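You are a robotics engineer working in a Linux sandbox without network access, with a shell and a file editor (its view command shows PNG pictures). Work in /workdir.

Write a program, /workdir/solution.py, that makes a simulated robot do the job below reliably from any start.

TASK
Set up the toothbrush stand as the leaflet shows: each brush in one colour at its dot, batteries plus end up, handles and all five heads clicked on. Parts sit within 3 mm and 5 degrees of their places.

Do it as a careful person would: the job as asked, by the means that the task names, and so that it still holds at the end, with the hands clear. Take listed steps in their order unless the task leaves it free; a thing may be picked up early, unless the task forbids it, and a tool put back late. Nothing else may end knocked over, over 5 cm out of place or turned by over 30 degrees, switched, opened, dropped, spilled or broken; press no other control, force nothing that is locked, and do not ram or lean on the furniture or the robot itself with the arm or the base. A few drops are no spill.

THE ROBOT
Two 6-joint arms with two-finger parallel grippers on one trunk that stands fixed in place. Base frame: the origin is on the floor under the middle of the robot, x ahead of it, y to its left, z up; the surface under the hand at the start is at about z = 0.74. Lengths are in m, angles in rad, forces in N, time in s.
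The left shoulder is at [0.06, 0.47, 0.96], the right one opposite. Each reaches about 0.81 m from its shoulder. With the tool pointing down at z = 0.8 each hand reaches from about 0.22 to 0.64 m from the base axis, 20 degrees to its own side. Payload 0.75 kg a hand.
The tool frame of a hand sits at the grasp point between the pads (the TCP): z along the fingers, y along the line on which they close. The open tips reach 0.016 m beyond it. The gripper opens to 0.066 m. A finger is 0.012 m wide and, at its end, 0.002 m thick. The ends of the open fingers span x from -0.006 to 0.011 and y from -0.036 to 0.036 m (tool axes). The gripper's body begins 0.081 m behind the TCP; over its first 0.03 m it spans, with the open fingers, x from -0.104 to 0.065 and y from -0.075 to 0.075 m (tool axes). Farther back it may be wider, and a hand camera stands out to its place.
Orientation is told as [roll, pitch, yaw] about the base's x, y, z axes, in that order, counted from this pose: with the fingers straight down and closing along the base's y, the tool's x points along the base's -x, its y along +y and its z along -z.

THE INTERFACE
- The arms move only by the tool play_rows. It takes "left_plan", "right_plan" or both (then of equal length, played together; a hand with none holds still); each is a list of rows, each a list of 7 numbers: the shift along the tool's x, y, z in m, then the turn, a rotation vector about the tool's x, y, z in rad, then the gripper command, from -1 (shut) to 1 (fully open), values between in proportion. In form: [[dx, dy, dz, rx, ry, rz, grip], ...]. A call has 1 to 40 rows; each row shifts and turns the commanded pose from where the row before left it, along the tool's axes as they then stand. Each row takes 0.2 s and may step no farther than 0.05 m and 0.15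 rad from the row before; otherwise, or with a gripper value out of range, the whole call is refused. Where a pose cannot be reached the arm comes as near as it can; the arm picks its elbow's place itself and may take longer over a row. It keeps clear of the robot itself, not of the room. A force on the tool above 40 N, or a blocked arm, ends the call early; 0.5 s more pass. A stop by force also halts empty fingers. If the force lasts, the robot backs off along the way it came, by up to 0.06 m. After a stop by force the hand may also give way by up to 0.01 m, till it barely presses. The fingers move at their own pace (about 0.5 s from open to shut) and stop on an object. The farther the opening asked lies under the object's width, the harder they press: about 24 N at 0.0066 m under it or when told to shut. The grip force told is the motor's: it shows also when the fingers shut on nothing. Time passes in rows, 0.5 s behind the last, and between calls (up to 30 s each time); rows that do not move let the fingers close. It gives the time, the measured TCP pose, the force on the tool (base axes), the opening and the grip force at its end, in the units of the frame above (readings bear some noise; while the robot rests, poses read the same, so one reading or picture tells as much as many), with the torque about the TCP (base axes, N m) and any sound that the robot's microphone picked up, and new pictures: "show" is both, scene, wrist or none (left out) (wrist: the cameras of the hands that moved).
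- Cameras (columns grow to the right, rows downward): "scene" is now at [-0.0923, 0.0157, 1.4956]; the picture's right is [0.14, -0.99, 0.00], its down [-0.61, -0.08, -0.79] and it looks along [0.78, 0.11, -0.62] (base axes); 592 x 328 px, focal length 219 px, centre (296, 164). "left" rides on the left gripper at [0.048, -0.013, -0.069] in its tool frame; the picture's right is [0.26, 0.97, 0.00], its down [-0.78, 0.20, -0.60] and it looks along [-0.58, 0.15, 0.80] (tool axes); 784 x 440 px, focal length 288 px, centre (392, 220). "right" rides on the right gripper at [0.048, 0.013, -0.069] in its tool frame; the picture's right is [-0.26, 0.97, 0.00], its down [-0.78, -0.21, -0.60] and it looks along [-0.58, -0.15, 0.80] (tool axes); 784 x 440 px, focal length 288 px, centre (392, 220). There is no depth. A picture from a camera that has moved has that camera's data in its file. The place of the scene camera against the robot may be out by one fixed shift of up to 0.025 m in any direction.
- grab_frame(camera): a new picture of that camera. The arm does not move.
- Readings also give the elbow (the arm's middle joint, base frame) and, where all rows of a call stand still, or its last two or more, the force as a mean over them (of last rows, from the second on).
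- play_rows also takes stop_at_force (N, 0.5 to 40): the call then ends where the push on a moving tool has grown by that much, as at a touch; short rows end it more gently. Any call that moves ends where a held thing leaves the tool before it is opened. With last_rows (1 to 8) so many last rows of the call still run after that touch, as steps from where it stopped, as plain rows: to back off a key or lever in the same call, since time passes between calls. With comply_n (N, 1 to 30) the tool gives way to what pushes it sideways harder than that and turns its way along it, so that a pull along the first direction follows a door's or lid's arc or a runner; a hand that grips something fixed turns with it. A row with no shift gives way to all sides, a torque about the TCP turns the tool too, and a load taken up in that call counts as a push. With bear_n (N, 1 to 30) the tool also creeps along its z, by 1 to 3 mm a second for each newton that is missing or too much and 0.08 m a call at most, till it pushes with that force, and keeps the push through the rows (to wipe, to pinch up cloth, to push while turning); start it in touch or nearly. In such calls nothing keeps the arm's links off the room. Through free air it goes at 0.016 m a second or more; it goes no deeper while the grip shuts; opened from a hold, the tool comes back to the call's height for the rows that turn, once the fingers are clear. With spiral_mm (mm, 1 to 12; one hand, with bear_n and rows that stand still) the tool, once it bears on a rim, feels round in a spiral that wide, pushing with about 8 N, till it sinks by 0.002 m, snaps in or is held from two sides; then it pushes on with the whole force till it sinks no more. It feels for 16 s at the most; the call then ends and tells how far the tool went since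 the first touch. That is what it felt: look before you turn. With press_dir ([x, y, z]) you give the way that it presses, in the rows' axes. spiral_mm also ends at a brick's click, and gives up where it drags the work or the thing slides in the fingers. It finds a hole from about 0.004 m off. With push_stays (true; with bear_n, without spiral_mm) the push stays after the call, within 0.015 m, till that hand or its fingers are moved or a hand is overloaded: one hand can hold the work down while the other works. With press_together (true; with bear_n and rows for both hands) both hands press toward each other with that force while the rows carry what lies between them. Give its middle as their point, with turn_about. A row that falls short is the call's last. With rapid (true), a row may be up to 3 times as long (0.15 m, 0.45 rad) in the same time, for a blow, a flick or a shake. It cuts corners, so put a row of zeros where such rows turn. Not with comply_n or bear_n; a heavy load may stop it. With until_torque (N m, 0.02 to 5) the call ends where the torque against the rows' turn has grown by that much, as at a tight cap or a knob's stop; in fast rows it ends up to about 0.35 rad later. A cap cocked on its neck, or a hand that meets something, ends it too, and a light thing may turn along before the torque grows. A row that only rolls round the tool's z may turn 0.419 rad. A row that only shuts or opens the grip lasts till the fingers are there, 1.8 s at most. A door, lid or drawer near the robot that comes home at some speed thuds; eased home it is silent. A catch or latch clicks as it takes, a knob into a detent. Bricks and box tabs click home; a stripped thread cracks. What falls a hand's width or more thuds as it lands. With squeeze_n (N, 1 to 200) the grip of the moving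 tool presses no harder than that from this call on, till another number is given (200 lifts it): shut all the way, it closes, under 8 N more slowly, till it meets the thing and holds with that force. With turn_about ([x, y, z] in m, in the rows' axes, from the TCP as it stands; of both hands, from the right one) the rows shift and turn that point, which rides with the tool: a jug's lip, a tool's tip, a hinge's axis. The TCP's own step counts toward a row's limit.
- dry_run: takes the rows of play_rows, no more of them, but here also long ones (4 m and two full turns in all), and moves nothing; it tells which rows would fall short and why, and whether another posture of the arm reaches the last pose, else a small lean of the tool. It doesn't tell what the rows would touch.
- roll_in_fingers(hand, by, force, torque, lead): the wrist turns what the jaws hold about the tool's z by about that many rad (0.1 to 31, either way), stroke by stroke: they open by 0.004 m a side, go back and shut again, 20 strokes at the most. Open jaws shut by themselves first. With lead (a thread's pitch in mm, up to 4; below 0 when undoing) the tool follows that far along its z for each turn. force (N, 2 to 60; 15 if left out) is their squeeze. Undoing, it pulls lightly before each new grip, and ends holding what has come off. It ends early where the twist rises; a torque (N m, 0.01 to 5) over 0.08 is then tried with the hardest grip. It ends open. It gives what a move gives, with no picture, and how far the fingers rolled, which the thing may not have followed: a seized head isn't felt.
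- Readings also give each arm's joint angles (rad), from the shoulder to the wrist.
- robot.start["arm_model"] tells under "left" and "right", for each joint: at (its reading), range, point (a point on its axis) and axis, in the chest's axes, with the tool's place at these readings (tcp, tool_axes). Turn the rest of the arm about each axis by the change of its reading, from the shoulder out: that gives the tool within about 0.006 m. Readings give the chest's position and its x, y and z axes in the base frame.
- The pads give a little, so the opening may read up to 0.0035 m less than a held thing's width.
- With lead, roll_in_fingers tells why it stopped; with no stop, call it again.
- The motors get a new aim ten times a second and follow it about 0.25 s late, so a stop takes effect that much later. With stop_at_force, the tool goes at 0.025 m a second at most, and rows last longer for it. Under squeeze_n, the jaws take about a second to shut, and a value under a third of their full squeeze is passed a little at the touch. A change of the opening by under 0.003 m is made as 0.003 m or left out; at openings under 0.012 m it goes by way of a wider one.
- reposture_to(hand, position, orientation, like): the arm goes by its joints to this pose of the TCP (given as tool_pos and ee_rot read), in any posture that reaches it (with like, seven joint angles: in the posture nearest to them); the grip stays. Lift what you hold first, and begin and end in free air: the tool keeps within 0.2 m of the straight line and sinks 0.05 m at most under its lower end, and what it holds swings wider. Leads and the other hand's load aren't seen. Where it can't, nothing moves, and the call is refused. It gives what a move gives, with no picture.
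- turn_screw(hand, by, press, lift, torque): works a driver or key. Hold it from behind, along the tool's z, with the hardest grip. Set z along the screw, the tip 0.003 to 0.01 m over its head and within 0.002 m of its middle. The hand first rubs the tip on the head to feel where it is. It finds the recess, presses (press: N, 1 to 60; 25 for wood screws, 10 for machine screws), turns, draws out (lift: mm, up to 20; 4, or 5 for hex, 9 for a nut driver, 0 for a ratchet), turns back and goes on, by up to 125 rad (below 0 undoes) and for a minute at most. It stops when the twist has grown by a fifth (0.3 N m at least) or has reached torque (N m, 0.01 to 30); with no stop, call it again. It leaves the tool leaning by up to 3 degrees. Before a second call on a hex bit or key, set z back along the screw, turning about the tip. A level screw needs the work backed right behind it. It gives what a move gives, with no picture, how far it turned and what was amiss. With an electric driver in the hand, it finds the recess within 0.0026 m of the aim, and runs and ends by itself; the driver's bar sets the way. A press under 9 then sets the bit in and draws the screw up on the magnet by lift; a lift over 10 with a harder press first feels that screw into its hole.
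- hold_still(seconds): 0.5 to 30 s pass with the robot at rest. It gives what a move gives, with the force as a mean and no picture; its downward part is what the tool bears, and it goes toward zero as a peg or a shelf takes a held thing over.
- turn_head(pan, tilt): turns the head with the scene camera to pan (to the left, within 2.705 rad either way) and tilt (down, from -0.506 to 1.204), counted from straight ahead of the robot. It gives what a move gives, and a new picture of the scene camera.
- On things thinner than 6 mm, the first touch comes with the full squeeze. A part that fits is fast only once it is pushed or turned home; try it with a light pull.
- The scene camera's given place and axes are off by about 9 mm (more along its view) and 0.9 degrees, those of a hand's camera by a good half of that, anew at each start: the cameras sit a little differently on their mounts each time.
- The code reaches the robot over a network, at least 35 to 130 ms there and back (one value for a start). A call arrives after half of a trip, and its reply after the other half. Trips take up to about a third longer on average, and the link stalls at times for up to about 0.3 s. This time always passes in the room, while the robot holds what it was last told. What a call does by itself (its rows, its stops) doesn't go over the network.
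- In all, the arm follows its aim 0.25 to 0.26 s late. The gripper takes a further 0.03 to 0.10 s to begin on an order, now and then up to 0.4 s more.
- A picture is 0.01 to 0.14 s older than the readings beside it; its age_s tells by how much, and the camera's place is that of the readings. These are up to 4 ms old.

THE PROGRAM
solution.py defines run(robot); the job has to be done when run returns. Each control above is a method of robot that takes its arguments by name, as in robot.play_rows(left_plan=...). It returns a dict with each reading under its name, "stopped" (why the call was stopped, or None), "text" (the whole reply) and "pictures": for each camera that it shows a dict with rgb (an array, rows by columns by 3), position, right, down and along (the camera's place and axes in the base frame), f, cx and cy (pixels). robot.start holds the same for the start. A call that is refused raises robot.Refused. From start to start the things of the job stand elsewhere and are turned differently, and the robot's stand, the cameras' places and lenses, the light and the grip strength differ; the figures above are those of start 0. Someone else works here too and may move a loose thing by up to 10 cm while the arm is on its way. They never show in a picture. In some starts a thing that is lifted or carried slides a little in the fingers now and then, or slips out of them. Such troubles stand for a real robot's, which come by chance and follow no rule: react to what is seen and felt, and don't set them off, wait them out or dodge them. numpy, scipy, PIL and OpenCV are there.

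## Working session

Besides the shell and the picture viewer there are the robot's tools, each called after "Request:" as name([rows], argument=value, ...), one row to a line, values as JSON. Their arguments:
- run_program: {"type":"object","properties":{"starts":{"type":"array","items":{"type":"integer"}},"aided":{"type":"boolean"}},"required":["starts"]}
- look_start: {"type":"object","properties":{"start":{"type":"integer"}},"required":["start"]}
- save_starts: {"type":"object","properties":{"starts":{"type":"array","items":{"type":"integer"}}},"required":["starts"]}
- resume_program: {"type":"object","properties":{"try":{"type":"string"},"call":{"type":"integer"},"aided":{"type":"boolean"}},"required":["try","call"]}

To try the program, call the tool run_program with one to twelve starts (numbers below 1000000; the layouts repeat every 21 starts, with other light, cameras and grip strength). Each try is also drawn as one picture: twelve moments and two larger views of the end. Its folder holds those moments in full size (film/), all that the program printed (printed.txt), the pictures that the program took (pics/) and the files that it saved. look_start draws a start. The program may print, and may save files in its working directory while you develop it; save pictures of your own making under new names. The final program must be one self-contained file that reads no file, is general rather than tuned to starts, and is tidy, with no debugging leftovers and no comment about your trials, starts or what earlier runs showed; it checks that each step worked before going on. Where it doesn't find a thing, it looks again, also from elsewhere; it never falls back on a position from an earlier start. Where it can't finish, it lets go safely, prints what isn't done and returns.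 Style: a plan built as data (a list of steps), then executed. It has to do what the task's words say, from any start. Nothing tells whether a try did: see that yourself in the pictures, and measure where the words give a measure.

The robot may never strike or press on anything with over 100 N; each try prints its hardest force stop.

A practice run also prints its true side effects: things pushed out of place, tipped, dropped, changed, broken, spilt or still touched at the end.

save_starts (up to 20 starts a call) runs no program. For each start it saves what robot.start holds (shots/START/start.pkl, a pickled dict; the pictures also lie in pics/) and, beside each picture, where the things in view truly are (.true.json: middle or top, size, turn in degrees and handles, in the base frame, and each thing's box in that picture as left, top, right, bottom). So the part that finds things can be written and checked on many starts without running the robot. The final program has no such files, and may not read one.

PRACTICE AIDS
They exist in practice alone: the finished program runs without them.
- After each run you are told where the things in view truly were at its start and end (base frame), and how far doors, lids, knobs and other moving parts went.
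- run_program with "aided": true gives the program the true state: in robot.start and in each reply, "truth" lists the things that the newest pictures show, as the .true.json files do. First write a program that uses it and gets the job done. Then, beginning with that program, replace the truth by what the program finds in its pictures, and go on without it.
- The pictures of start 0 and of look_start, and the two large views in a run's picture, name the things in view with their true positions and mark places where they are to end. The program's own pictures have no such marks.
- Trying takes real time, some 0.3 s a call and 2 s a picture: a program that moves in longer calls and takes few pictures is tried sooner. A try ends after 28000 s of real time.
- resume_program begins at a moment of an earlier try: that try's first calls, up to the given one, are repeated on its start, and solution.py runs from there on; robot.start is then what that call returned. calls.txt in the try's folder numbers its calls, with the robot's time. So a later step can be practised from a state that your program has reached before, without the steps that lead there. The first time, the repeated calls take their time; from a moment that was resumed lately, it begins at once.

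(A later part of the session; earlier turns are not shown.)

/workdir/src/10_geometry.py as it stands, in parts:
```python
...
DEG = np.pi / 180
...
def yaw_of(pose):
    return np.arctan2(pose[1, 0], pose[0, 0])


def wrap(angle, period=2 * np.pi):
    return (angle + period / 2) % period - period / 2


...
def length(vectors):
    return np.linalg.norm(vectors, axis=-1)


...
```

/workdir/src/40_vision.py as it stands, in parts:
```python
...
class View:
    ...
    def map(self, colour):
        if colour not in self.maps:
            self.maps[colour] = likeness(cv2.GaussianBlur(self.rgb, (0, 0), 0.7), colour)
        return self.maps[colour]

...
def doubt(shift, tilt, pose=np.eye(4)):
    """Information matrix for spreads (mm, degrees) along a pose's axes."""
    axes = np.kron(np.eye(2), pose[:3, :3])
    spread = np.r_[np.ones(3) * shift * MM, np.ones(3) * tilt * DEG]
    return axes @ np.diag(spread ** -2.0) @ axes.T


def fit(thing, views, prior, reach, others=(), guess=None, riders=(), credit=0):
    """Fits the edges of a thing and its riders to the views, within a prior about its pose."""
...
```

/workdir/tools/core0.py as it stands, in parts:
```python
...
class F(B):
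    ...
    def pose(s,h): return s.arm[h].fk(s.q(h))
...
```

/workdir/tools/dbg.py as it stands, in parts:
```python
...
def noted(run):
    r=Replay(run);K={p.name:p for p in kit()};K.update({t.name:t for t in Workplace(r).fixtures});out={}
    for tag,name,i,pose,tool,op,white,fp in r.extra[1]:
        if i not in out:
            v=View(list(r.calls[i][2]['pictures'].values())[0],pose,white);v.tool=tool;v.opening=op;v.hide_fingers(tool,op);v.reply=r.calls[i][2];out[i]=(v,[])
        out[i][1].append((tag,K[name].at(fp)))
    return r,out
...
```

View /workdir/view/a.png

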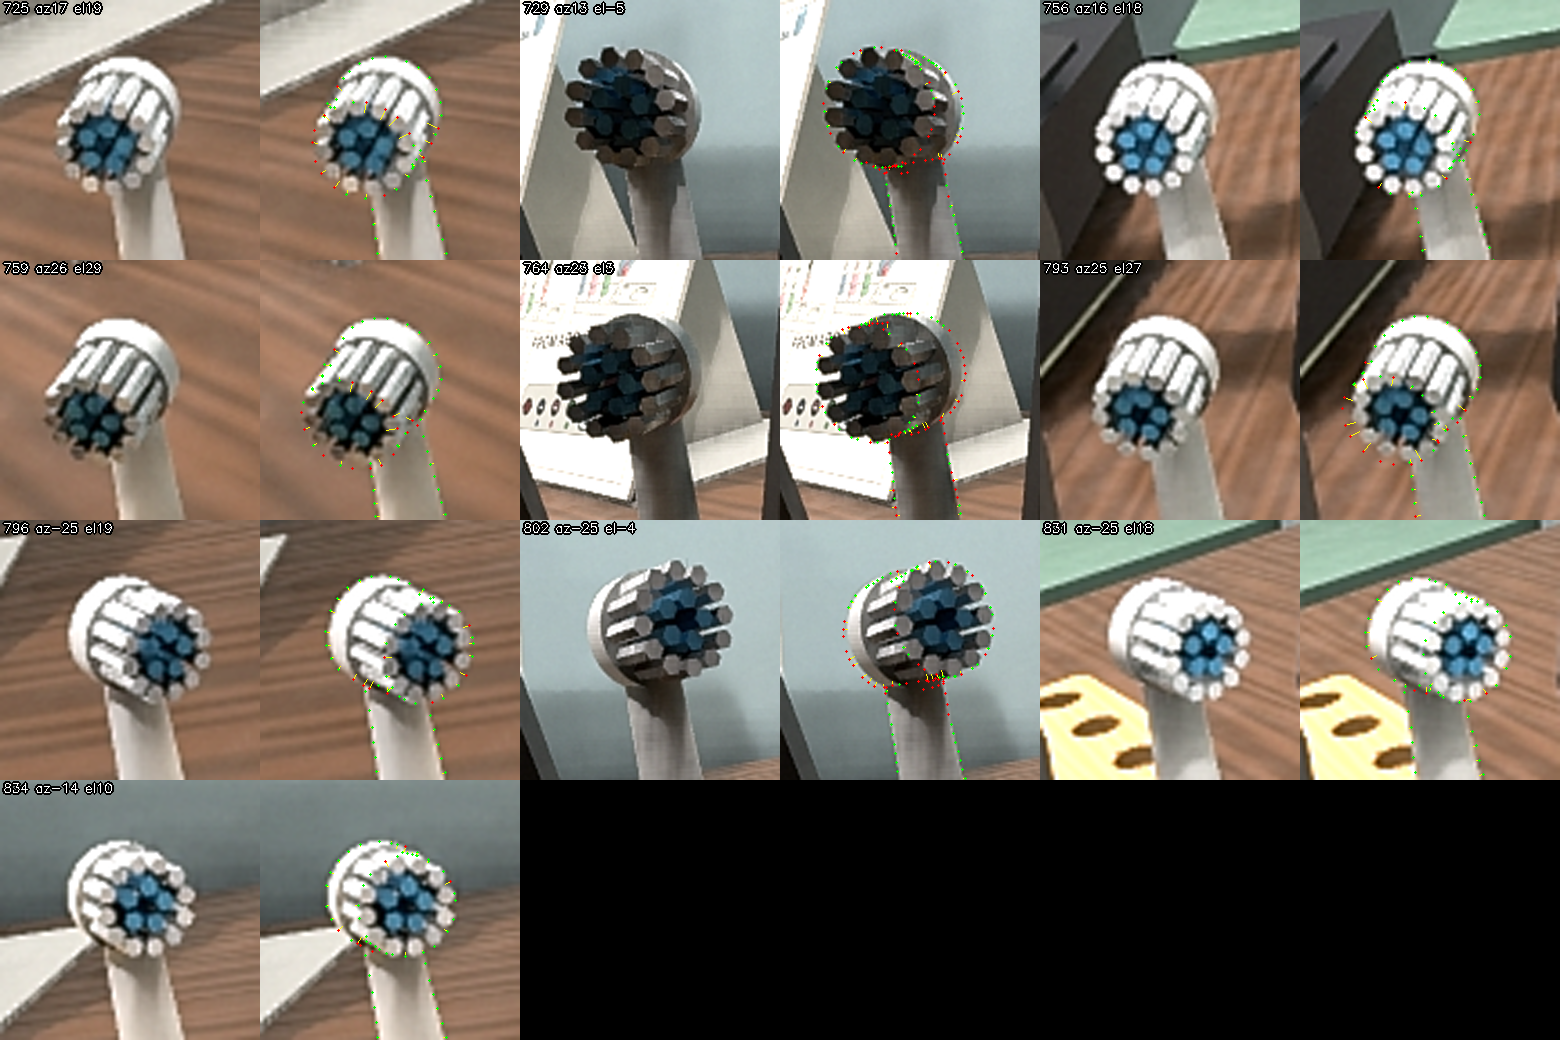

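```bash
cd /workdir/tools; cat > t17.py <<'E'
from dbg import *
import sys
r,N=noted(sys.argv[1]);kind=sys.argv[2];lo,hi=map(int,sys.argv[3:5])
for j in N:
    v,L=N[j]
    for a,t in L:
        if t.kind==kind and lo<=j<=hi and (a!='base' or len(L)==2):
            T=[x for x in v.reply.get('truth') or [] if kind in x['name'] and 'board' not in x['name']]
            if not T:continue
            x=min(T,key=lambda x:length(t.middle-x['centre']))
            f=fit(t,[v],doubt(1.5,(1,1,8),t.pose),6,[u for _,u in L],credit=.3)
            print(j,a,'true',x['yaw'],'tilt',x['tilt'],'est-true %.1f'%wrap(yaw_of(t.pose)/DEG-x['yaw'],360),'free-true %.1f'%wrap(yaw_of(f.pose)/DEG-x['yaw'],360),'m%.2f'%f.match,'tilt %.1f'%(np.arccos(t.pose[2,2])/DEG),(t.middle-x['centre'])*1e3)
E
python t17.py 018_start13 head 720 860
```

```text
725 pre true -60.0 tilt 0 est-true -0.0 free-true -4.0 m0.79 tilt 0.6 [  55.83 -101.56    1.18]
729 pre true -60.0 tilt 0 est-true -0.0 free-true 1.7 m0.55 tilt 0.8 [  56.   -101.91    1.41]
733 held true -60.0 tilt 0 est-true 0.2 free-true -0.5 m0.56 tilt 2.6 [  55.22 -100.28   40.44]
736 held true -4.0 tilt 2 est-true 1.5 free-true 1.3 m0.55 tilt 1.5 [-3.75  1.82 -1.15]
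740 held true -3.0 tilt 1 est-true 1.0 free-true 1.3 m0.49 tilt 0.4 [-3.81  2.02 -0.55]
742 held true -3.0 tilt 1 est-true 0.6 free-true 1.1 m0.52 tilt 0.2 [-4.2   2.13 -0.5 ]
753 held true -3.0 tilt 1 est-true 1.3 free-true 0.8 m0.46 tilt 2.6 [-2.24  4.   -1.59]
756 base true -3.0 tilt 0 est-true 0.8 free-true -6.0 m0.85 tilt 0.5 [-3.82  1.78 -0.1 ]
759 pre true -60.0 tilt 0 est-true -0.0 free-true -5.2 m0.79 tilt 0.5 [ 35.97 -65.6    0.79]
764 pre true -60.0 tilt 0 est-true -0.0 free-true 0.9 m0.55 tilt 0.9 [ 36.14 -66.55   1.38]
768 held true -60.0 tilt 0 est-true 0.4 free-true 2.4 m0.65 tilt 2.9 [ 35.91 -65.81  38.57]
771 held true 1.0 tilt 2 est-true -2.9 free-true 0.5 m0.70 tilt 1.5 [-3.87  2.87 -0.99]
773 held true 1.0 tilt 1 est-true -3.1 free-true 0.9 m0.66 tilt 0.6 [-3.66  2.18 -0.88]
778 held true 0.0 tilt 1 est-true -2.5 free-true 1.3 m0.70 tilt 0.3 [-3.47  1.92 -0.64]
790 held true 3.0 tilt 1 est-true -5.0 free-true 1.7 m0.60 tilt 2.0 [-3.21  2.18 -0.02]
793 base true 3.0 tilt 1 est-true -5.2 free-true -6.4 m0.83 tilt 0.3 [-4.22  2.77 -0.28]
796 pre true -60.0 tilt 0 est-true 0.3 free-true 5.5 m0.84 tilt 0.4 [-4.6   2.06 -0.05]
802 pre true -60.0 tilt 0 est-true 0.3 free-true -0.6 m0.57 tilt 0.9 [-4.34  2.15  0.36]
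806 held true -59.0 tilt 1 est-true -0.6 free-true -0.7 m0.59 tilt 1.9 [-4.41  2.56  0.02]
810 held true -2.0 tilt 2 est-true -0.1 free-true -1.0 m0.57 tilt 0.5 [-4.56  2.83 -1.39]
815 held true -2.0 tilt 2 est-true -0.2 free-true -1.5 m0.57 tilt 0.0 [-3.62  2.76 -0.94]
817 held true -2.0 tilt 1 est-true -0.1 free-true -1.2 m0.60 tilt 0.5 [-4.21  2.4  -1.59]
828 held true 0.0 tilt 1 est-true -2.0 free-true -0.7 m0.59 tilt 2.9 [-4.33  3.17 -0.42]
831 base true 0.0 tilt 0 est-true -2.1 free-true -0.6 m0.87 tilt 0.8 [-4.52  2.52 -0.26]
834 pre true -61.0 tilt 0 est-true 0.6 free-true -0.8 m0.91 tilt 0.4 [-4.79  1.44  0.43]
838 pre true -61.0 tilt 0 est-true 0.6 free-true -0.5 m0.54 tilt 0.9 [-4.4   1.59  0.27]
842 held true -60.0 tilt 1 est-true -0.3 free-true 0.1 m0.56 tilt 2.6 [-4.26  2.41  0.34]
845 held true -2.0 tilt 3 est-true -0.1 free-true 1.5 m0.57 tilt 0.7 [-3.25  2.15  0.16]
850 held true -2.0 tilt 3 est-true -0.1 free-true 1.3 m0.56 tilt 0.7 [-3.54  1.42 -0.64]
855 held true 4.0 tilt 9 est-true -6.3 free-true -3.8 m0.46 tilt 4.8 [-3.69  0.96 -1.29]
860 held true 5.0 tilt 11 est-true -7.3 free-true -6.0 m0.46 tilt 5.3 [-4.71  2.49 -2.89]
```

```bash
cd /workdir; wc -l src/*; cat src/80_work.py
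```

```text
   106 src/10_geometry.py
   183 src/20_shapes.py
   110 src/30_arm.py
   320 src/40_vision.py
   295 src/50_hand.py
   125 src/60_world.py
   359 src/65_eyes.py
   112 src/70_grasps.py
    46 src/75_plan.py
   148 src/78_slide.py
   296 src/80_work.py
   153 src/90_job.py
  2253 total


# ------------------------------------------------------------ handling parts

IN_THE_FINGERS = ((2, 1, 2.5), (1.2, 4, 1.5))
HOVER = 4 * MM
STALLED = 4.5 * MM
# Offsets of the aim, in mm along the tool's x and y, for one try after another.
AIMS = [(0, 0), (0, 0), (1.2, 0), (-1.2, 0), (0, 1.2), (0, -1.2)]


class Lost(Trouble):
    """A thing is not where the map has it."""

    def __init__(self, thing, where):
        super().__init__(f"the {thing.name} is not where it was")
        self.thing, self.where = thing, where


def steadied(prior, pose, axis, spread):
    """A prior that also holds the turn about one of a pose's axes to a spread (degrees)."""
    return prior + np.outer(*[np.r_[0, 0, 0, pose[:3, axis]] / (spread * DEG)] * 2)


def straightened(pose, point):
    """The pose set upright about one of its own points."""
    straight = level(0, 0, 0, yaw_of(pose))
    return shifted(straight, carry(pose, point) - carry(straight, point))


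def guesses(pose, spread, way):
    """Poses and reaches (pixels) to start fits from, for a doubt (mm) mostly along a way."""
    return [(pose, 4), (pose, 2 * spread + 3), (pose, 4 * spread + 4),
            *((shifted(pose, unit(way) * sign * spread * MM), spread + 4) for sign in (-1, 1))]


class Fitter:
    """The skills of one pick and one placement."""

    def __init__(self, place, eyes):
        self.place, self.eyes = place, eyes
        self.drift = np.eye(4)

    def sight(self, part, view, spread):
        """Puts a part on the map where a close view shows it."""
        place, board = self.place, part.carrier
        if board and spread > 1.5:
            found = track(board, view, doubt(spread, (0.4, 0.4, 2)),
                          guesses(board.pose, spread, view.eye - part.middle),
                          place.things(board), place.riders(board))
            NOTE("board", board, view, found, step_between(board.pose, found.pose))
            if found.match < 0.4:
                raise Lost(board, board.middle)
            place.put(board, straightened(found.pose, part.seat[:3, 3]))
            spread = 1.2
        prior = doubt(spread, (0.7, 0.7, 0.1 if board else 6) if part.upright else 4)
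        found = track(part, view, prior, guesses(part.pose, spread, view.eye - part.middle),
                      place.things(part))
        NOTE("pre", part, view, found, step_between(part.pose, found.pose))
        if found.merit(part) < 0.33 or found.count < 15:
            raise Lost(part, part.middle)
        pose = found.pose
        if part.kind in ROUND:
            pose = pose @ level(0, 0, 0, yaw_of(invert(pose) @ part.pose))
        part.pose = straightened(pose, part.shape.middle) if part.upright else pose

    def reach_for(self, part, move):
        """Brings the open fingers round a part, steering by camera."""
        place, hand = self.place, move.hand
        back = frame(-Z * stand_off(part, move.grasp))
        hand.jaw = FULL_OPEN
        place.travel(hand, part.pose @ move.grasp @ back @ frame(-Z * 0.01))
        for spread in (6, 2, 2):
            tool, expected = part.pose @ move.grasp, part.middle
            hand.settle(tool @ back, tool[:3, 2], tries=1)
            self.sight(part, hand.look(), spread)
            if length(part.middle - expected) < 4 * MM:
                break
        hand.set_jaw(move.width + 2 * JAW_MARGIN)
        hand.slide(part.pose @ move.grasp @ frame(-Z * 0.01), 0.008)
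        for _ in range(3):
            tool = part.pose @ move.grasp
            hand.settle(tool, tool[:3, 2], MM)
            self.sight(part, hand.look(), 1.5)
            miss = localise(hand.tool, (part.pose @ move.grasp)[:3, 3])
            print(" at", miss / MM)
            if np.all(np.abs(miss) < np.array([1.6, 2, 2]) * MM):
                return
        raise Trouble(f"the fingers did not get round the {part.name}")

    def pick(self, part, move):
        hand = move.hand
        self.reach_for(part, move)
        hold, before = invert(hand.tool) @ part.pose, hand.tool
        hand.set_jaw(0, SQUEEZE.get(part.kind, 200))
        print(" grip", (step_between(before, hand.tool) * 1e3).round(1), round(hand.opening / MM, 1), hand.reply[hand.side + "_finger_force"])
        if not (0.25 if part.kind == "tube" else 0.7) < hand.opening / move.width < 1.25:
            hand.set_jaw(move.width + 2 * JAW_MARGIN)
            raise Trouble(f"the fingers missed the {part.name}")
        hand.load, hand.width = part, hand.opening
        hand.grip = hand.hold = shifted(hold, -Y * hold[1, 3])
        part.carrier = part.seat = None
        hand.slide(shifted(hand.goal, Z * 0.02), SLOW)
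        print(" lift", hand.reply[hand.side + "_wrist_force"], step_between(hand.goal, hand.tool)[:3] / MM)
        hand.slide(shifted(hand.goal, Z * 0.02))
        if self.see_load(hand, hand.look(), 5) < 0.2:
            raise Trouble(f"the {part.name} is held badly")

    @staticmethod
    def feel_load(hand):
        if hand.opening < 0.3 * hand.width:
            part, hand.load = hand.load, None
            part.pose = None
            raise Lost(part, carry(hand.tool, PINCH))

    def see_load(self, hand, view, spread):
        """Fits the held part, which tells how it lies in the fingers; gives the fit's merit."""
        self.feel_load(hand)
        part, pose = hand.load, view.tool @ hand.grip
        lever = np.eye(6)
        lever[:3, 3:] = np.cross(np.eye(3), pose[:3, 3] - carry(view.tool, PINCH)).T
        prior = lever.T @ doubt(*IN_THE_FINGERS, view.tool) @ lever
        if part.kind in ("handle", "head"):
            prior = steadied(prior, pose, 2, 0.1)
        found = track(part.at(pose), view, prior, guesses(view.tool @ hand.hold, spread, Z))
        NOTE("held", part, view, found, step_between(hand.hold, invert(view.tool) @ found.pose))
        if found.match > 0.25:
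            hand.hold = invert(view.tool) @ found.pose
        return found.match

    def see_stand(self, view, spread, more=()):
        """Notes by how much a view shows the stand off the map."""
        place = self.place
        stand = place.stand
        others = [thing.at(self.drift @ thing.pose) for thing in place.things(place.stand)]
        found = track(stand, view, doubt(2, 0.15), guesses(self.drift @ stand.pose, spread, Z),
                      [*others, *more])
        NOTE("stand", stand, view, found, step_between(stand.pose, found.pose))
        if found.match < 0.4 and found.count > 40:
            raise Lost(place.stand, stand.middle)
        self.drift = found.pose @ invert(place.stand.pose)

    def see_seated(self, view, part, spread, more=()):
        """Fits a part on the stand, in a view for which the stand's drift is known."""
        others = [thing.at(self.drift @ thing.pose) for thing in self.place.things(part)]
        trial = part.at(self.drift @ part.pose)
        found = track(trial, view, doubt(spread, (0.7, 0.7, 0.1)),
                      guesses(trial.pose, max(spread), Z), [*others, *more])
        NOTE("base", part, view, found, step_between(trial.pose, found.pose))
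        return found

    def aim(self, hand, base, seat, spread):
        """Looks, and gives the tool's pose that has the held part in its seat."""
        view = hand.look()
        self.see_load(hand, view, spread)
        held = hand.load.at(view.tool @ hand.hold)
        self.see_stand(view, spread, [held])
        target = (self.drift @ base.pose if base is self.place.stand
                  else self.see_seated(view, base, (1, 1, 0.4), [held]).pose) @ seat
        if held.kind in ROUND:
            target = target @ level(0, 0, 0, yaw_of(invert(target) @ held.pose))
        miss = step_between(held.pose, target)
        print(" miss", (miss[:3] / MM).round(2), (miss[3:] / DEG).round(1))
        return target @ invert(hand.hold)

    @staticmethod
    def lower(hand, home, height, stride, steer):
        """Goes down a tool pose's upright line to a height, or till it stalls."""
        while hand.goal[2, 3] > home[2, 3] + height + 0.1 * MM:
            next_height = max(height, hand.goal[2, 3] - home[2, 3] - stride)
            hand.slide(shifted(home, Z * next_height), SLOW)
            behind = hand.tool[2, 3] - hand.goal[2, 3]
            print(f"   {next_height / MM:.0f}:{(hand.tool[2, 3] - home[2, 3]) / MM:.1f}({hand.reply[hand.side + '_wrist_force'][2]:.0f})", ((hand.tool - home)[:2, 3] / MM).round(1), end="")
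            if behind > STALLED:
                return False
            if steer and behind < 0.5 * STALLED:
                hand.learn(0.5)
        return True

    def line_up(self, hand, base, seat, home, height, offset):
        """Holds the part at a height over its seat, till two looks agree on the way in."""
        for _ in range(4):
            before = home
            hand.settle(shifted(home, Z * height + offset), tolerance=0.5 * MM, tries=4)
            home = self.aim(hand, base, seat, 2)
            change = step_between(before, home)
            if length(change[:2]) < 0.7 * MM and length(change[3:]) < 1.5 * DEG:
                break
        return home

    def press(self, hand, home, forces, enough):
        """Pushes down harder and harder, till a click or a low enough height."""
        hand.sounds = ""
        for force in forces:
            if "snap" in hand.sounds or hand.tool[2, 3] - home[2, 3] < enough:
                break
            try:
                hand.push(-Z * force)
            except Stopped:
                break
            print("   push", force, round((hand.tool[2, 3] - home[2, 3]) / MM, 1), hand.reply[hand.side + "_wrist_force"], hand.sounds)
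        hand.relax()

    def go_in(self, hand, base, seat, home, step, offset):
        """Takes the lined-up part down into its seat; tells whether it got home."""
        depth, entry = step.depth * MM, step.entry * MM
        if depth > entry:
            if not self.lower(hand, shifted(home, offset), entry + HOVER,
                              max(0.005, (depth - entry) / 4), True):
                return False
            home = self.aim(hand, base, seat, 1.5)
        hand.sounds = ""
        if self.lower(hand, shifted(home, offset), entry, 0.003, True):
            self.lower(hand, shifted(home, offset), -0.005, 0.004, False)
        print(hand.sounds)
        clicked, height = "snap" in hand.sounds, hand.tool[2, 3] - home[2, 3]
        if height > max(entry - 3 * MM, 2.5 * MM):
            home = self.aim(hand, base, seat, 1.5)
            foot, target = ((tool @ hand.hold)[:2, 3] for tool in (hand.tool, home))
            if length(foot - target) < 1.5 * MM:
                self.press(hand, home, (6, 10), entry - 4 * MM)
            if hand.tool[2, 3] - home[2, 3] > entry - 4 * MM:
                return False
        if not clicked:
            self.press(hand, home, (8, 14, 20, 25, 29), -0.01 if step.clicks else 1.5 * MM)
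            clicked = "snap" in hand.sounds
        hand.relax()
        home = self.aim(hand, base, seat, 2)
        return clicked if step.clicks else hand.tool[2, 3] - home[2, 3] < 2.5 * MM

    def insert(self, hand, base, step, goal):
        """Steers the held part over its seat and takes it in, trying again where it jams."""
        seat, hover = invert(base.pose) @ goal, step.depth * MM + HOVER
        home, self.drift = goal @ invert(hand.hold), np.eye(4)
        self.place.travel(hand, shifted(home, Z * (hover + 0.02)))
        hand.settle(shifted(home, Z * (hover + 0.012)), tolerance=3 * MM, tries=2)
        home = self.aim(hand, base, seat, 5)
        for x, y in AIMS:
            offset = home[:3, :2] @ [x, y] * [MM, MM, 0]
            home = self.line_up(hand, base, seat, home, hover, offset)
            if self.go_in(hand, base, seat, home, step, offset):
                return
            print("AGAIN")
            hand.relax()
            hand.slide(shifted(home, Z * (hover + 0.005)), SLOW)
        raise Trouble(f"the {hand.load.name} did not go in")

    def set_down(self, hand, goal):
        self.place.travel(hand, shifted(goal @ invert(hand.hold), Z * 0.025))
        self.see_load(hand, hand.look(), 4)
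        home, part = goal @ invert(hand.hold), hand.load
        hand.settle(shifted(home, Z * 0.01), tolerance=2 * MM)
        self.lower(hand, home, -0.012, 0.002, False)
        print()
        hand.relax()
        self.release(hand)
        if part.upright:
            part.pose = level(*part.pose[:3, 3], yaw_of(part.pose))

    @staticmethod
    def release(hand):
        part, back = hand.load, frame(-Z * stand_off(hand.load, invert(hand.hold)))
        part.pose, hand.load = hand.tool @ hand.hold, None
        hand.set_jaw(hand.width + 2 * JAW_MARGIN)
        hand.slide(hand.goal @ back, 0.008)

    def check(self, hand, part):
        """Makes sure that a part stayed in its seat when the fingers left it."""
        view = hand.look()
        self.see_stand(view, 2)
        found = self.see_seated(view, part, (2, 2, 2))

    def pull_stand(self, hand, grasp, wall, poses):
        """Pinches a wall of the stand and pulls it through some poses."""
        place, width = self.place, wall[3] * MM
        hand.jaw, self.drift = width + 2 * WALL_MARGIN, np.eye(4)
        place.travel(hand, shifted(poses[0] @ grasp, Z * 0.03))
        hand.settle(shifted(poses[0] @ grasp, Z * 0.02), tries=1)
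        self.see_stand(hand.look(), 5)
        tool = self.drift @ poses[0] @ grasp
        hand.settle(shifted(tool, Z * 0.012))
        if self.lower(hand, tool, 0, 0.004, True):
            hand.set_jaw(0)
        print(" pinch", hand.opening, (hand.tool - tool)[:3, 3] * 1e3)
        if abs(hand.opening - width) > 0.005:
            raise Trouble("the fingers missed the stand")
        offset = tool[:3, 3] - (poses[0] @ grasp)[:3, 3]
        try:
            hand.haul([hand.arm.joints(shifted(pose @ grasp, offset)) for pose in poses[1:]])
            print(" dragged", hand.opening, step_between(hand.goal, hand.tool) * 1e3, hand.reply[hand.side + "_wrist_force"])
        finally:
            hand.relax()
            end = hand.tool @ invert(grasp)
            place.put(place.stand, level(*end[:2, 3], TABLE, yaw_of(end)))
            hand.set_jaw(width + WALL_MARGIN)
            hand.slide(shifted(hand.goal, Z * 0.04), 0.008)
```

```bash
cd /workdir; cat src/90_job.py src/75_plan.py src/50_hand.py
```

```text
# ------------------------------------------------------------------- the job

class Job:
    """Carries out the plan."""

    def __init__(self, robot):
        self.place = Workplace(robot)
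        self.eyes = Eyes(self.place)
        self.fitter = Fitter(self.place, self.eyes)
        self.tops, self.lost = {}, []

    def spots(self, part, avoid=()):
        """Poses on free parts of the table where a part can wait."""
        place, ground = self.place, self.eyes.table(0.02)
        points = ground.at(TABLE)[ground.open & self.eyes.on_table(ground)]
        things = [*place.things(part), *avoid]
        room = np.min([length(points[:, :2] - thing.middle[:2]) - thing.shape.high[:2].max()
                       if thing in place.parts and thing.upright
                       else thing.distance(points + Z * 0.005) for thing in things], axis=0)
        reach = np.array([length(points[:, :2] - hand.arm.shoulder[:2]) for hand in place.hands])
        spots, room = [], room - part.shape.high[:2].max()
        for away in (reach.max(0), *np.maximum(np.abs(reach - 0.42), 0.08)):
            merit = np.where(room > 0.025, np.minimum(room, 0.1) - away, -np.inf)
            for _ in range(3):
                if merit.max() > -np.inf:
                    spots.append(level(*points[merit.argmax()]))
                    merit[length(points - spots[-1][:3, 3]) < 0.08] = -np.inf
        return spots

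    def carry_out(self, part, move):
        self.fitter.pick(part, move)
        self.fitter.set_down(move.hand, move.goal)

    def put_aside(self, part, avoid):
        grasps, things = Grasps(self.place, part), self.place.things(part)
        starts = grasps.costs(part.pose, things)
        move = min((grasps.join(starts, grasps.costs(spot, things), spot, range(len(AZIMUTHS)))
                    for spot in self.spots(part, avoid)), key=lambda move: move.cost)
        if move.cost == np.inf:
            raise Trouble(f"the {part.name} cannot be moved out of the way")
        self.carry_out(part, move)

    def put_down(self, hand):
        """Sets whatever a hand holds on a free spot: upright if it can, else as it is held."""
        place, part = self.place, hand.load
        held = frame(rotation=(hand.tool @ hand.hold)[:3, :3])
        held = shifted(held, -Z * carry(held, part.shape.skin)[:, 2].min())
        for rest in (np.eye(4), held):
            goals = np.array([spot @ level(0, 0, 0, azimuth) @ rest
                              for spot in self.spots(part) for azimuth in AZIMUTHS])
            tools = goals @ invert(hand.hold)
            gaps = place.clearance(tools, gripper_balls(hand.width + 2 * JAW_MARGIN), place.things())
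            merit = np.where(gaps > 0, np.minimum(hand.arm.leeway(tools), 0.3 + gaps), 0)
            if merit.max() > 0.03:
                break
        self.fitter.set_down(hand, goals[merit.argmax()])

    def free_hands(self):
        """After trouble: backs the hands out, puts down what they hold and parks them."""
        for hand in sorted(self.place.hands, key=lambda hand: hand.parked):
            if not hand.parked:
                hand.relax()
                hand.slide(shifted(hand.goal, Z * 0.04 if hand.load else -0.04 * hand.goal[:3, 2]),
                           0.006)
                if hand.load:
                    self.fitter.feel_load(hand)
                    self.put_down(hand)
                self.place.park(hand)

    def keep_at(self, action, *arguments):
        """Does something, tidying up and trying again when it goes wrong."""
        failures = []
        while len(failures) < 6:
            try:
                if failures:
                    self.free_hands()
                while self.lost:
                    self.eyes.search(self.lost[-1].thing, self.lost.pop().where)
                while not action(*arguments):
                    pass
                return
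            except Trouble as trouble:
                print("TROUBLE", trouble)
                failures.append(trouble)
                if isinstance(trouble, Lost):
                    self.lost.append(trouble)
        raise failures[-1]

    def slide_stand(self):
        """Makes one stroke of sliding the stand; true if none is needed."""
        place, slider = self.place, Slider(self.place)
        drag = slider.plan()
        print("drag", round(slider.cost, 1), drag.end / [1, 1, DEG], [(s[0][:2], len(s[1])) for s in drag.strokes], [t.name for t in drag.swept])
        self.strokes += 1
        if not drag.strokes or self.strokes > 8:
            return True
        lane = [place.stand.at(pose) for _, poses in drag.strokes for pose in poses]
        for part in drag.swept:
            self.put_aside(part, lane)
        _, hand, grasp = slider.hold(drag.strokes[0], place.things(place.stand))
        self.lost.append(Lost(place.stand, None))
        self.fitter.pull_stand(hand, grasp, *drag.strokes[0])
        self.eyes.search(self.lost.pop().thing, None)
        print(" found", place.stand.pose[:2, 3], yaw_of(place.stand.pose) / DEG)
        return False

    def do(self, step):
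        """Brings a step's part one move nearer to its seat; true once it sits there."""
        place, fitter = self.place, self.fitter
        base = self.tops.get((step.base, step.socket), place.stand)
        goal = base.pose @ step.seat
        parts = [part for part in place.parts if part.kind == step.kind and not part.seated
                 and (part.colour not in COLOURS or part.colour == step.socket)]
        if all(part.pose is None for part in parts):
            self.eyes.search(parts[0], None)
        plans = [(Grasps(place, part).plan(goal, []), part) for part in parts
                 if part.pose is not None]
        moves, part = min(plans, key=lambda plan: plan[0][0].cost)
        if moves[0].cost > 4:
            moves = Grasps(place, part).plan(goal, self.spots(part))
        print("STEP", step.kind, step.socket, [(m.hand.side, round(float(m.cost), 1), round(np.degrees(np.arccos(-m.grasp[2, 2]))), round(m.width / MM)) for m in moves], place.robot.calls[-1][2].get("t"), len(place.robot.calls))
        move = moves[0]
        if sum(move.cost for move in moves) == np.inf:
            raise Trouble(f"no way to bring the {part.name} to its place")
        if len(moves) > 1:
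            self.carry_out(part, move)
            return False
        fitter.pick(part, move)
        fitter.insert(move.hand, base, step, move.goal)
        fitter.release(move.hand)
        part.pose, part.carrier, part.seat = move.goal, place.stand, invert(place.stand.pose) @ move.goal
        fitter.check(move.hand, part)
        self.tops[step.kind, step.socket] = part
        TRUTH(move.hand, part, place.stand)
        return True

    def run(self):
        place, self.strokes = self.place, 0
        for hand in place.hands:
            place.park(hand, directly=True)
        self.eyes.first_glance()
        print(self.eyes.survey(self.eyes.calibrate(), place.fixtures + place.parts), [p.name for p in place.parts if p.pose is None or not p.upright])
        self.keep_at(self.slide_stand)
        for step in PLAN:
            try:
                self.keep_at(self.do, step)
            except Trouble as trouble:
                print("GAVE UP", step, trouble)
                self.free_hands()
        for hand in place.hands:
            place.park(hand)


# ----------------------------------------------------------------- the plan

@dataclass
class Step:
    """One part onto its base (the stand, or the last part of a kind in that socket).

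    Heights are in mm: z is that of the part's foot on the base; it has to come
    from higher by depth, and its fit is close over the last entry of that.
    """
    kind: str
    socket: str
    base: str
    z: float
    depth: float
    entry: float
    clicks: bool = False
    y: float = 0

    @property
    def seat(self):
        x = SOCKET_X[self.socket] if self.base == "stand" else 0
        return level(x * MM, self.y * MM, self.z * MM)


PLAN = [*(Step("case", colour, "stand", 10, 17, 17) for colour in COLOURS),
        *(Step("battery", colour, "case", 8, 36, 36) for colour in COLOURS),
        *(Step("handle", colour, "case", 36, 22, 8, clicks=True) for colour in COLOURS),
        *(Step("ring", colour, "handle", 82, 26, 7) for colour in COLOURS),
        *(Step("head", colour, "handle", 89, 19, 19, clicks=True) for colour in COLOURS),
        *(Step("head", "hood", "stand", 22, 16.5, 16.5, clicks=True, y=y) for y in (PEG_Y, -PEG_Y)),
        Step("hood", "hood", "stand", 22, 72, 5),
        Step("tube", "tube", "stand", 13, 14, 14),
        Step("cup", "cup", "stand", 19, 8, 8)]


def finished(stand):
    """Each step's part as it will stand in the end."""
    parts, tops, result = kit(), {}, []
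    for step in PLAN:
        part = next(part for part in parts if part.kind == step.kind and part.pose is None)
        part.pose = tops.get((step.base, step.socket), stand.pose) @ step.seat
        tops[step.kind, step.socket] = part.pose
        result.append(part)
    return result

# ------------------------------------------------------------------- hands

CAMERA_MOUNT = {
    "left": frame((0.0478, -0.0128, -0.0697), turn((-0.5436, -0.4187, 1.2645))),
    "right": frame((0.0478, 0.0128, -0.0697), turn((-0.4485, -0.5825, 1.7595)))}
STIFFNESS = np.array([130.0, 210.0, 210.0, 100.0, 150.0, 50.0])
# How far a command lies from its joint when that moves down or up, in rad.
SLACK = np.array([[-3, -31, -17, -3, -8, -3], [3, -5, 1, 3, 4, 3]]) * 1e-3
FAST, GENTLE, SLOW = 0.04, 0.015, 0.003
READ_JOINTS = [0, 1, 3, 4, 5, 6]
WHITE = 195.0


class Stopped(Trouble):
    """The robot ended a move early."""


class Hand:
    """One arm, steered joint by joint so that friction and sag are made up for."""

    def __init__(self, robot, side):
        self.robot, self.side, self.arm = robot, side, Arm(side)
        self.reply = robot.start
        self.offsets = np.zeros(6)
        self.mount = CAMERA_MOUNT[side]
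        self.white = np.ones(3) * WHITE
        self.slack = SLACK.copy()
        self.way = np.zeros(6)
        self.command = self.aim = self.reading
        self.jaw = FULL_OPEN
        self.parked, self.sounds = False, ""
        self.load = self.grip = self.hold = self.width = self.open_view = None

    @property
    def reading(self):
        """The motors' angles, refined by the more finely told position of the tool."""
        angles = np.array(self.reply[self.side + "_joint angles"])[READ_JOINTS] * self.arm.sense
        rest = self.reply[self.side + "_tool_pos"] - self.arm.tool(angles)[:3, 3]
        return angles + np.linalg.lstsq(self.arm.jacobian(angles)[:3], rest, rcond=0.05)[0]

    @property
    def joints(self):
        return self.reading + self.offsets

    @property
    def tool(self):
        """Where the tool is."""
        return self.arm.tool(self.joints)

    @property
    def goal(self):
        """Where the tool was last sent."""
        return self.arm.tool(self.aim + self.offsets)

    @property
    def opening(self):
        return self.reply[self.side + "_opening"]

    def lag(self):
        """What a command needs beyond its aim, given the way each joint last went."""
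        return self.slack.mean(0) + self.way * (self.slack[1] - self.slack[0]) / 2

    def play(self, commands, **options):
        """Sends joint commands as rows."""
        grip = float(np.clip(2 * self.jaw / FULL_OPEN - 1, -1, 1))
        rows, joints = [], self.command
        before = self.arm.tool(joints)
        for command in commands:
            pieces = int(np.abs(command - joints).sum() / 0.05) + 1
            ends = np.linspace(joints, command, pieces + 1)[1:]
            for number, end in enumerate(ends, 1):
                step = invert(before) @ self.arm.tool(end)
                ahead = invert(before) @ self.arm.tool(ends[min(number, pieces - 1)])
                if (number == pieces or length(ahead[:3, 3]) > 0.048
                        or length(turn_vector(ahead[:3, :3])) > 0.145):
                    rows.append([*step[:3, 3].tolist(), *turn_vector(step[:3, :3]).tolist(), grip])
                    before = self.arm.tool(end)
            joints = command
        self.command = joints
        for first in range(0, len(rows), 40):
            self.reply = self.robot.play_rows(**{self.side + "_plan": rows[first:first + 40]},
                                              **options)
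            self.sounds += str(self.reply.get("heard", ""))
            if self.reply["stopped"]:
                self.command, self.way = self.reading, np.zeros(6)
                self.aim = self.command
                raise Stopped(f"the {self.side} hand was stopped: {self.reply['stopped']}")

    def commands(self, path, pace):
        """Joint commands that take the arm through true joint angles at a pace a row."""
        path = np.vstack([self.aim, np.array(path) - self.offsets])
        tools = [self.arm.tool(joints) for joints in path]
        steps = np.array([step_between(a, b) for a, b in zip(tools, tools[1:])])
        run = np.cumsum(np.r_[0, np.maximum(length(steps[:, :3]), 0.33 * length(steps[:, 3:]))
                              + 1e-9])
        marks = np.linspace(0, run[-1], int(run[-1] / pace) + 2)[1:]
        commands, anchor = [], self.aim
        for self.aim in np.array([np.interp(marks, run, column) for column in path.T]).T:
            moved = self.aim - anchor
            turned = (np.abs(moved) > 0.0015) | (moved * self.way > 0)
            self.way = np.where(turned, np.sign(moved), self.way)
            anchor = np.where(turned, self.aim, anchor)
            commands.append(self.aim + self.lag())
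        self.parked = False
        return commands

    def line(self, start, end, stride=0.01):
        """Joint angles along a straight move of the tool."""
        step = step_between(start, end)
        shares = np.linspace(0, 1, int(length(step * [1, 1, 1, 0.2, 0.2, 0.2]) / stride) + 2)
        joints = self.arm.joints(np.array([nudged(start, share * step) for share in shares[1:]]))
        return np.clip(joints, JOINT_LOW - 0.08, JOINT_HIGH + 0.05)

    def slide(self, tool, pace=GENTLE):
        commands = self.commands(self.line(self.goal, tool), pace)
        self.play(commands + commands[-1:])

    def learn(self, gain):
        """Mends the slack of each joint's present way by how far it missed its aim."""
        change = gain * np.clip(self.aim - self.reading, -0.012, 0.012)
        self.slack += change * (0.75 + 0.25 * np.outer((-1, 1), self.way))

    def settle(self, tool, way=-Z, tolerance=0.8 * MM, tries=3):
        """Comes to a pose along a way, every joint ending on a known side of its slack."""
        goal = self.arm.joints(tool)
        rate = np.linalg.solve(self.arm.jacobian(goal), np.r_[way, 0, 0, 0])
        sign = np.where(np.abs(rate) < 0.15, 1, np.sign(rate))
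        back = goal - sign * np.maximum(np.abs(rate) * 0.01, 0.008)
        for number in range(tries):
            commands = self.commands([back], GENTLE)
            commands += commands[-1:] + self.commands([goal], SLOW)
            self.play(commands + commands[-1:])
            self.learn(0.5 if number else 0.8)
            miss = self.tool[:3, 3] - tool[:3, 3]
            if length(np.cross(miss, way)) < tolerance and abs(miss @ way) < 2.5 * MM:
                break

    def push(self, force, rows=5):
        """Builds up a force on whatever holds the tool where it is."""
        self.aim = self.reading
        extra = self.arm.jacobian(self.joints)[:3].T @ force / STIFFNESS
        self.way = np.where(np.abs(extra) > 0.002, np.sign(extra), 0)
        ramp_up = np.linspace(self.command, self.aim + self.lag() + extra, rows + 1)[1:]
        self.play([*ramp_up, ramp_up[-1]])

    def haul(self, path):
        """Pulls something heavy through joint angles, adding what the arm gives."""
        commands = self.commands(path, 0.006)
        self.play(commands + commands[-1:] * 2)
        for _ in range(3):
            if length(step_between(self.tool, self.goal)[:3]) > 0.006:
                ramp_up = np.linspace(self.command, self.command + self.aim - self.reading, 9)[1:]
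                self.play([*ramp_up, ramp_up[-1]])

    def relax(self):
        """Stops pushing, without moving."""
        self.aim, self.way = self.reading, np.zeros(6)
        end = self.aim + self.lag()
        self.play(np.linspace(self.command, end, 4 + int(length(end - self.command) / 0.02))[1:])

    def set_jaw(self, opening, squeeze=200):
        self.jaw = min(opening, FULL_OPEN)
        self.play([self.command] * (3 if opening else 6), squeeze_n=squeeze)

    def reposture(self, tool):
        """Goes to a pose in free air, and makes the command known again."""
        self.aim, self.way = self.arm.joints(tool), np.zeros(6)
        self.command = self.aim
        like = np.insert(self.aim * self.arm.sense, 2, 0)
        angles = Rotation.from_matrix(tool[:3, :3] @ POINTING_DOWN).as_euler("xyz")
        self.reply = self.robot.reposture_to(hand=self.side, position=tool[:3, 3].tolist(),
                                             orientation=angles.tolist(), like=like.tolist())

    def look(self):
        picture = self.robot.grab_frame(camera=self.side)["pictures"][self.side]
        return self.view(picture, self.reading, self.opening)

    def view(self, picture, reading, opening):
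        view = View(picture, self.camera(reading), self.white)
        view.hand, view.reading, view.opening = self, reading, opening
        view.tool = self.arm.tool(reading + self.offsets)
        view.hide_fingers(view.tool, opening)
        if opening > 0.9 * FULL_OPEN:
            self.open_view = view
        return view

    def camera(self, reading):
        return self.arm.tool(reading + self.offsets) @ self.mount


# ------------------------------------------------------------- calibration

def loosened(information, noise):
    """An information matrix with a further covariance of noise on top."""
    return np.linalg.solve(np.eye(len(noise)) + information @ noise, information)


class Calibration:
    """Finds joint offsets and camera mounts from sightings of the resting stand."""

    SPREAD = np.r_[[0.04] * 6, [4 * MM] * 3, [0.5 * DEG] * 3]
    READING_NOISE = 0.001

    def __init__(self, hands):
        self.hands = hands
        self.errors = np.zeros((len(hands), 12))
        self.places, self.sightings, self.mounts = [], [], []

    def new_place(self, pose):
        self.places.append(np.r_[pose[:2, 3], yaw_of(pose)])

    @property
    def place(self):
        x, y, yaw = self.places[-1]
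        return level(x, y, TABLE, yaw)

    @staticmethod
    def slopes(hand, joints, point):
        """How a pose seen at a point is nudged by each of a hand's twelve errors."""
        tool, pivots, axes = hand.arm.chain(joints)
        pivots = np.vstack([pivots, [(tool @ hand.mount)[:3, 3]] * 3])
        axes = np.vstack([axes, tool[:3, :3].T])
        turns = np.vstack([np.cross(axes, point - pivots).T, axes.T])
        return np.c_[turns[:, :6], np.vstack([tool[:3, :3], np.zeros((3, 3))]), turns[:, 6:]]

    def note(self, view, found):
        slopes = self.slopes(view.hand, view.reading + view.hand.offsets, found.pose[:3, 3])
        noise = (slopes[:, :6] @ slopes[:, :6].T * self.READING_NOISE ** 2
                 + np.linalg.inv(doubt(0.2, 0.04)))
        self.sightings.append((view.hand, view.reading, len(self.places) - 1,
                               invert(view.pose) @ found.pose, loosened(found.information, noise)))

    def note_fingers(self, hand, views):
        """Takes in where a camera sits, from the fingers in the mean of its pictures."""
        mean = dict(views[0].picture, rgb=np.mean([view.raw for view in views], axis=0))
        fingers = Thing("fingers", "fingers", fingertips(views[0].opening), "finger", np.eye(4))
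        found = fit(fingers, [View(mean, hand.mount, hand.white)], doubt(5, 0.7), 30)
        if found.match > 0.55:
            lever = np.eye(6)
            lever[:3, 3:] = np.cross(np.eye(3), hand.mount[:3, 3])
            weight = loosened(found.information, np.linalg.inv(doubt(0.2, 0.3)))
            errors = step_between(CAMERA_MOUNT[hand.side], invert(found.pose) @ hand.mount)
            self.mounts.append((self.hands.index(hand), errors, lever.T @ weight @ lever))

    def add(self, view, found):
        self.note(view, found)
        self.solve()

    def solve(self):
        for _ in range(4):
            self.improve()

    def improve(self):
        size = self.errors.size
        normal = np.diag(np.r_[np.tile(self.SPREAD ** -2.0, len(self.hands)),
                               np.ones(3 * len(self.places))])
        pull = -normal @ np.r_[self.errors.ravel(), np.zeros(3 * len(self.places))]
        for number, errors, weight in self.mounts:
            span = slice(12 * number + 6, 12 * number + 12)
            normal[span, span] += weight
            pull[span] += weight @ (errors - self.errors[number, 6:])
        self.misses = []
        for hand, reading, place, seen, weight in self.sightings:
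            x, y, yaw = self.places[place]
            pose = hand.camera(reading) @ seen
            miss = step_between(pose, level(x, y, TABLE, yaw))
            slopes = np.zeros((6, len(pull)))
            first = 12 * self.hands.index(hand)
            slopes[:, first:first + 12] = self.slopes(hand, reading + hand.offsets, pose[:3, 3])
            slopes[[0, 1, 5], size + 3 * place + np.arange(3)] = -1
            self.misses.append(miss @ weight @ miss)
            weight = weight / (1 + self.misses[-1] / 20)
            normal += slopes.T @ weight @ slopes
            pull += slopes.T @ weight @ miss
        change = np.linalg.solve(normal, pull)
        self.errors += change[:size].reshape(self.errors.shape)
        self.places = list(self.places + change[size:].reshape(-1, 3))
        for hand, errors in zip(self.hands, self.errors):
            hand.offsets = errors[:6].copy()
            hand.mount = nudged(CAMERA_MOUNT[hand.side], errors[6:])

    def telling(self, hand, tools, point, count):
        """Those of the tool poses whose views together tell most about the errors."""
        slopes = [np.c_[self.slopes(hand, hand.arm.joints(tool), point), np.eye(6)[:, [0, 1, 5]]]
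                  for tool in tools]
        gains = np.array([slope.T @ doubt(1.5, 0.3) @ slope for slope in slopes])
        known, chosen = np.diag(np.r_[self.SPREAD ** -2.0, 1, 1, 1]), []
        for _ in range(min(count, len(tools))):
            worth = np.linalg.slogdet(known + gains)[1]
            worth[chosen] = -np.inf
            chosen.append(int(worth.argmax()))
            known = known + gains[chosen[-1]]
        return tools[chosen]
```

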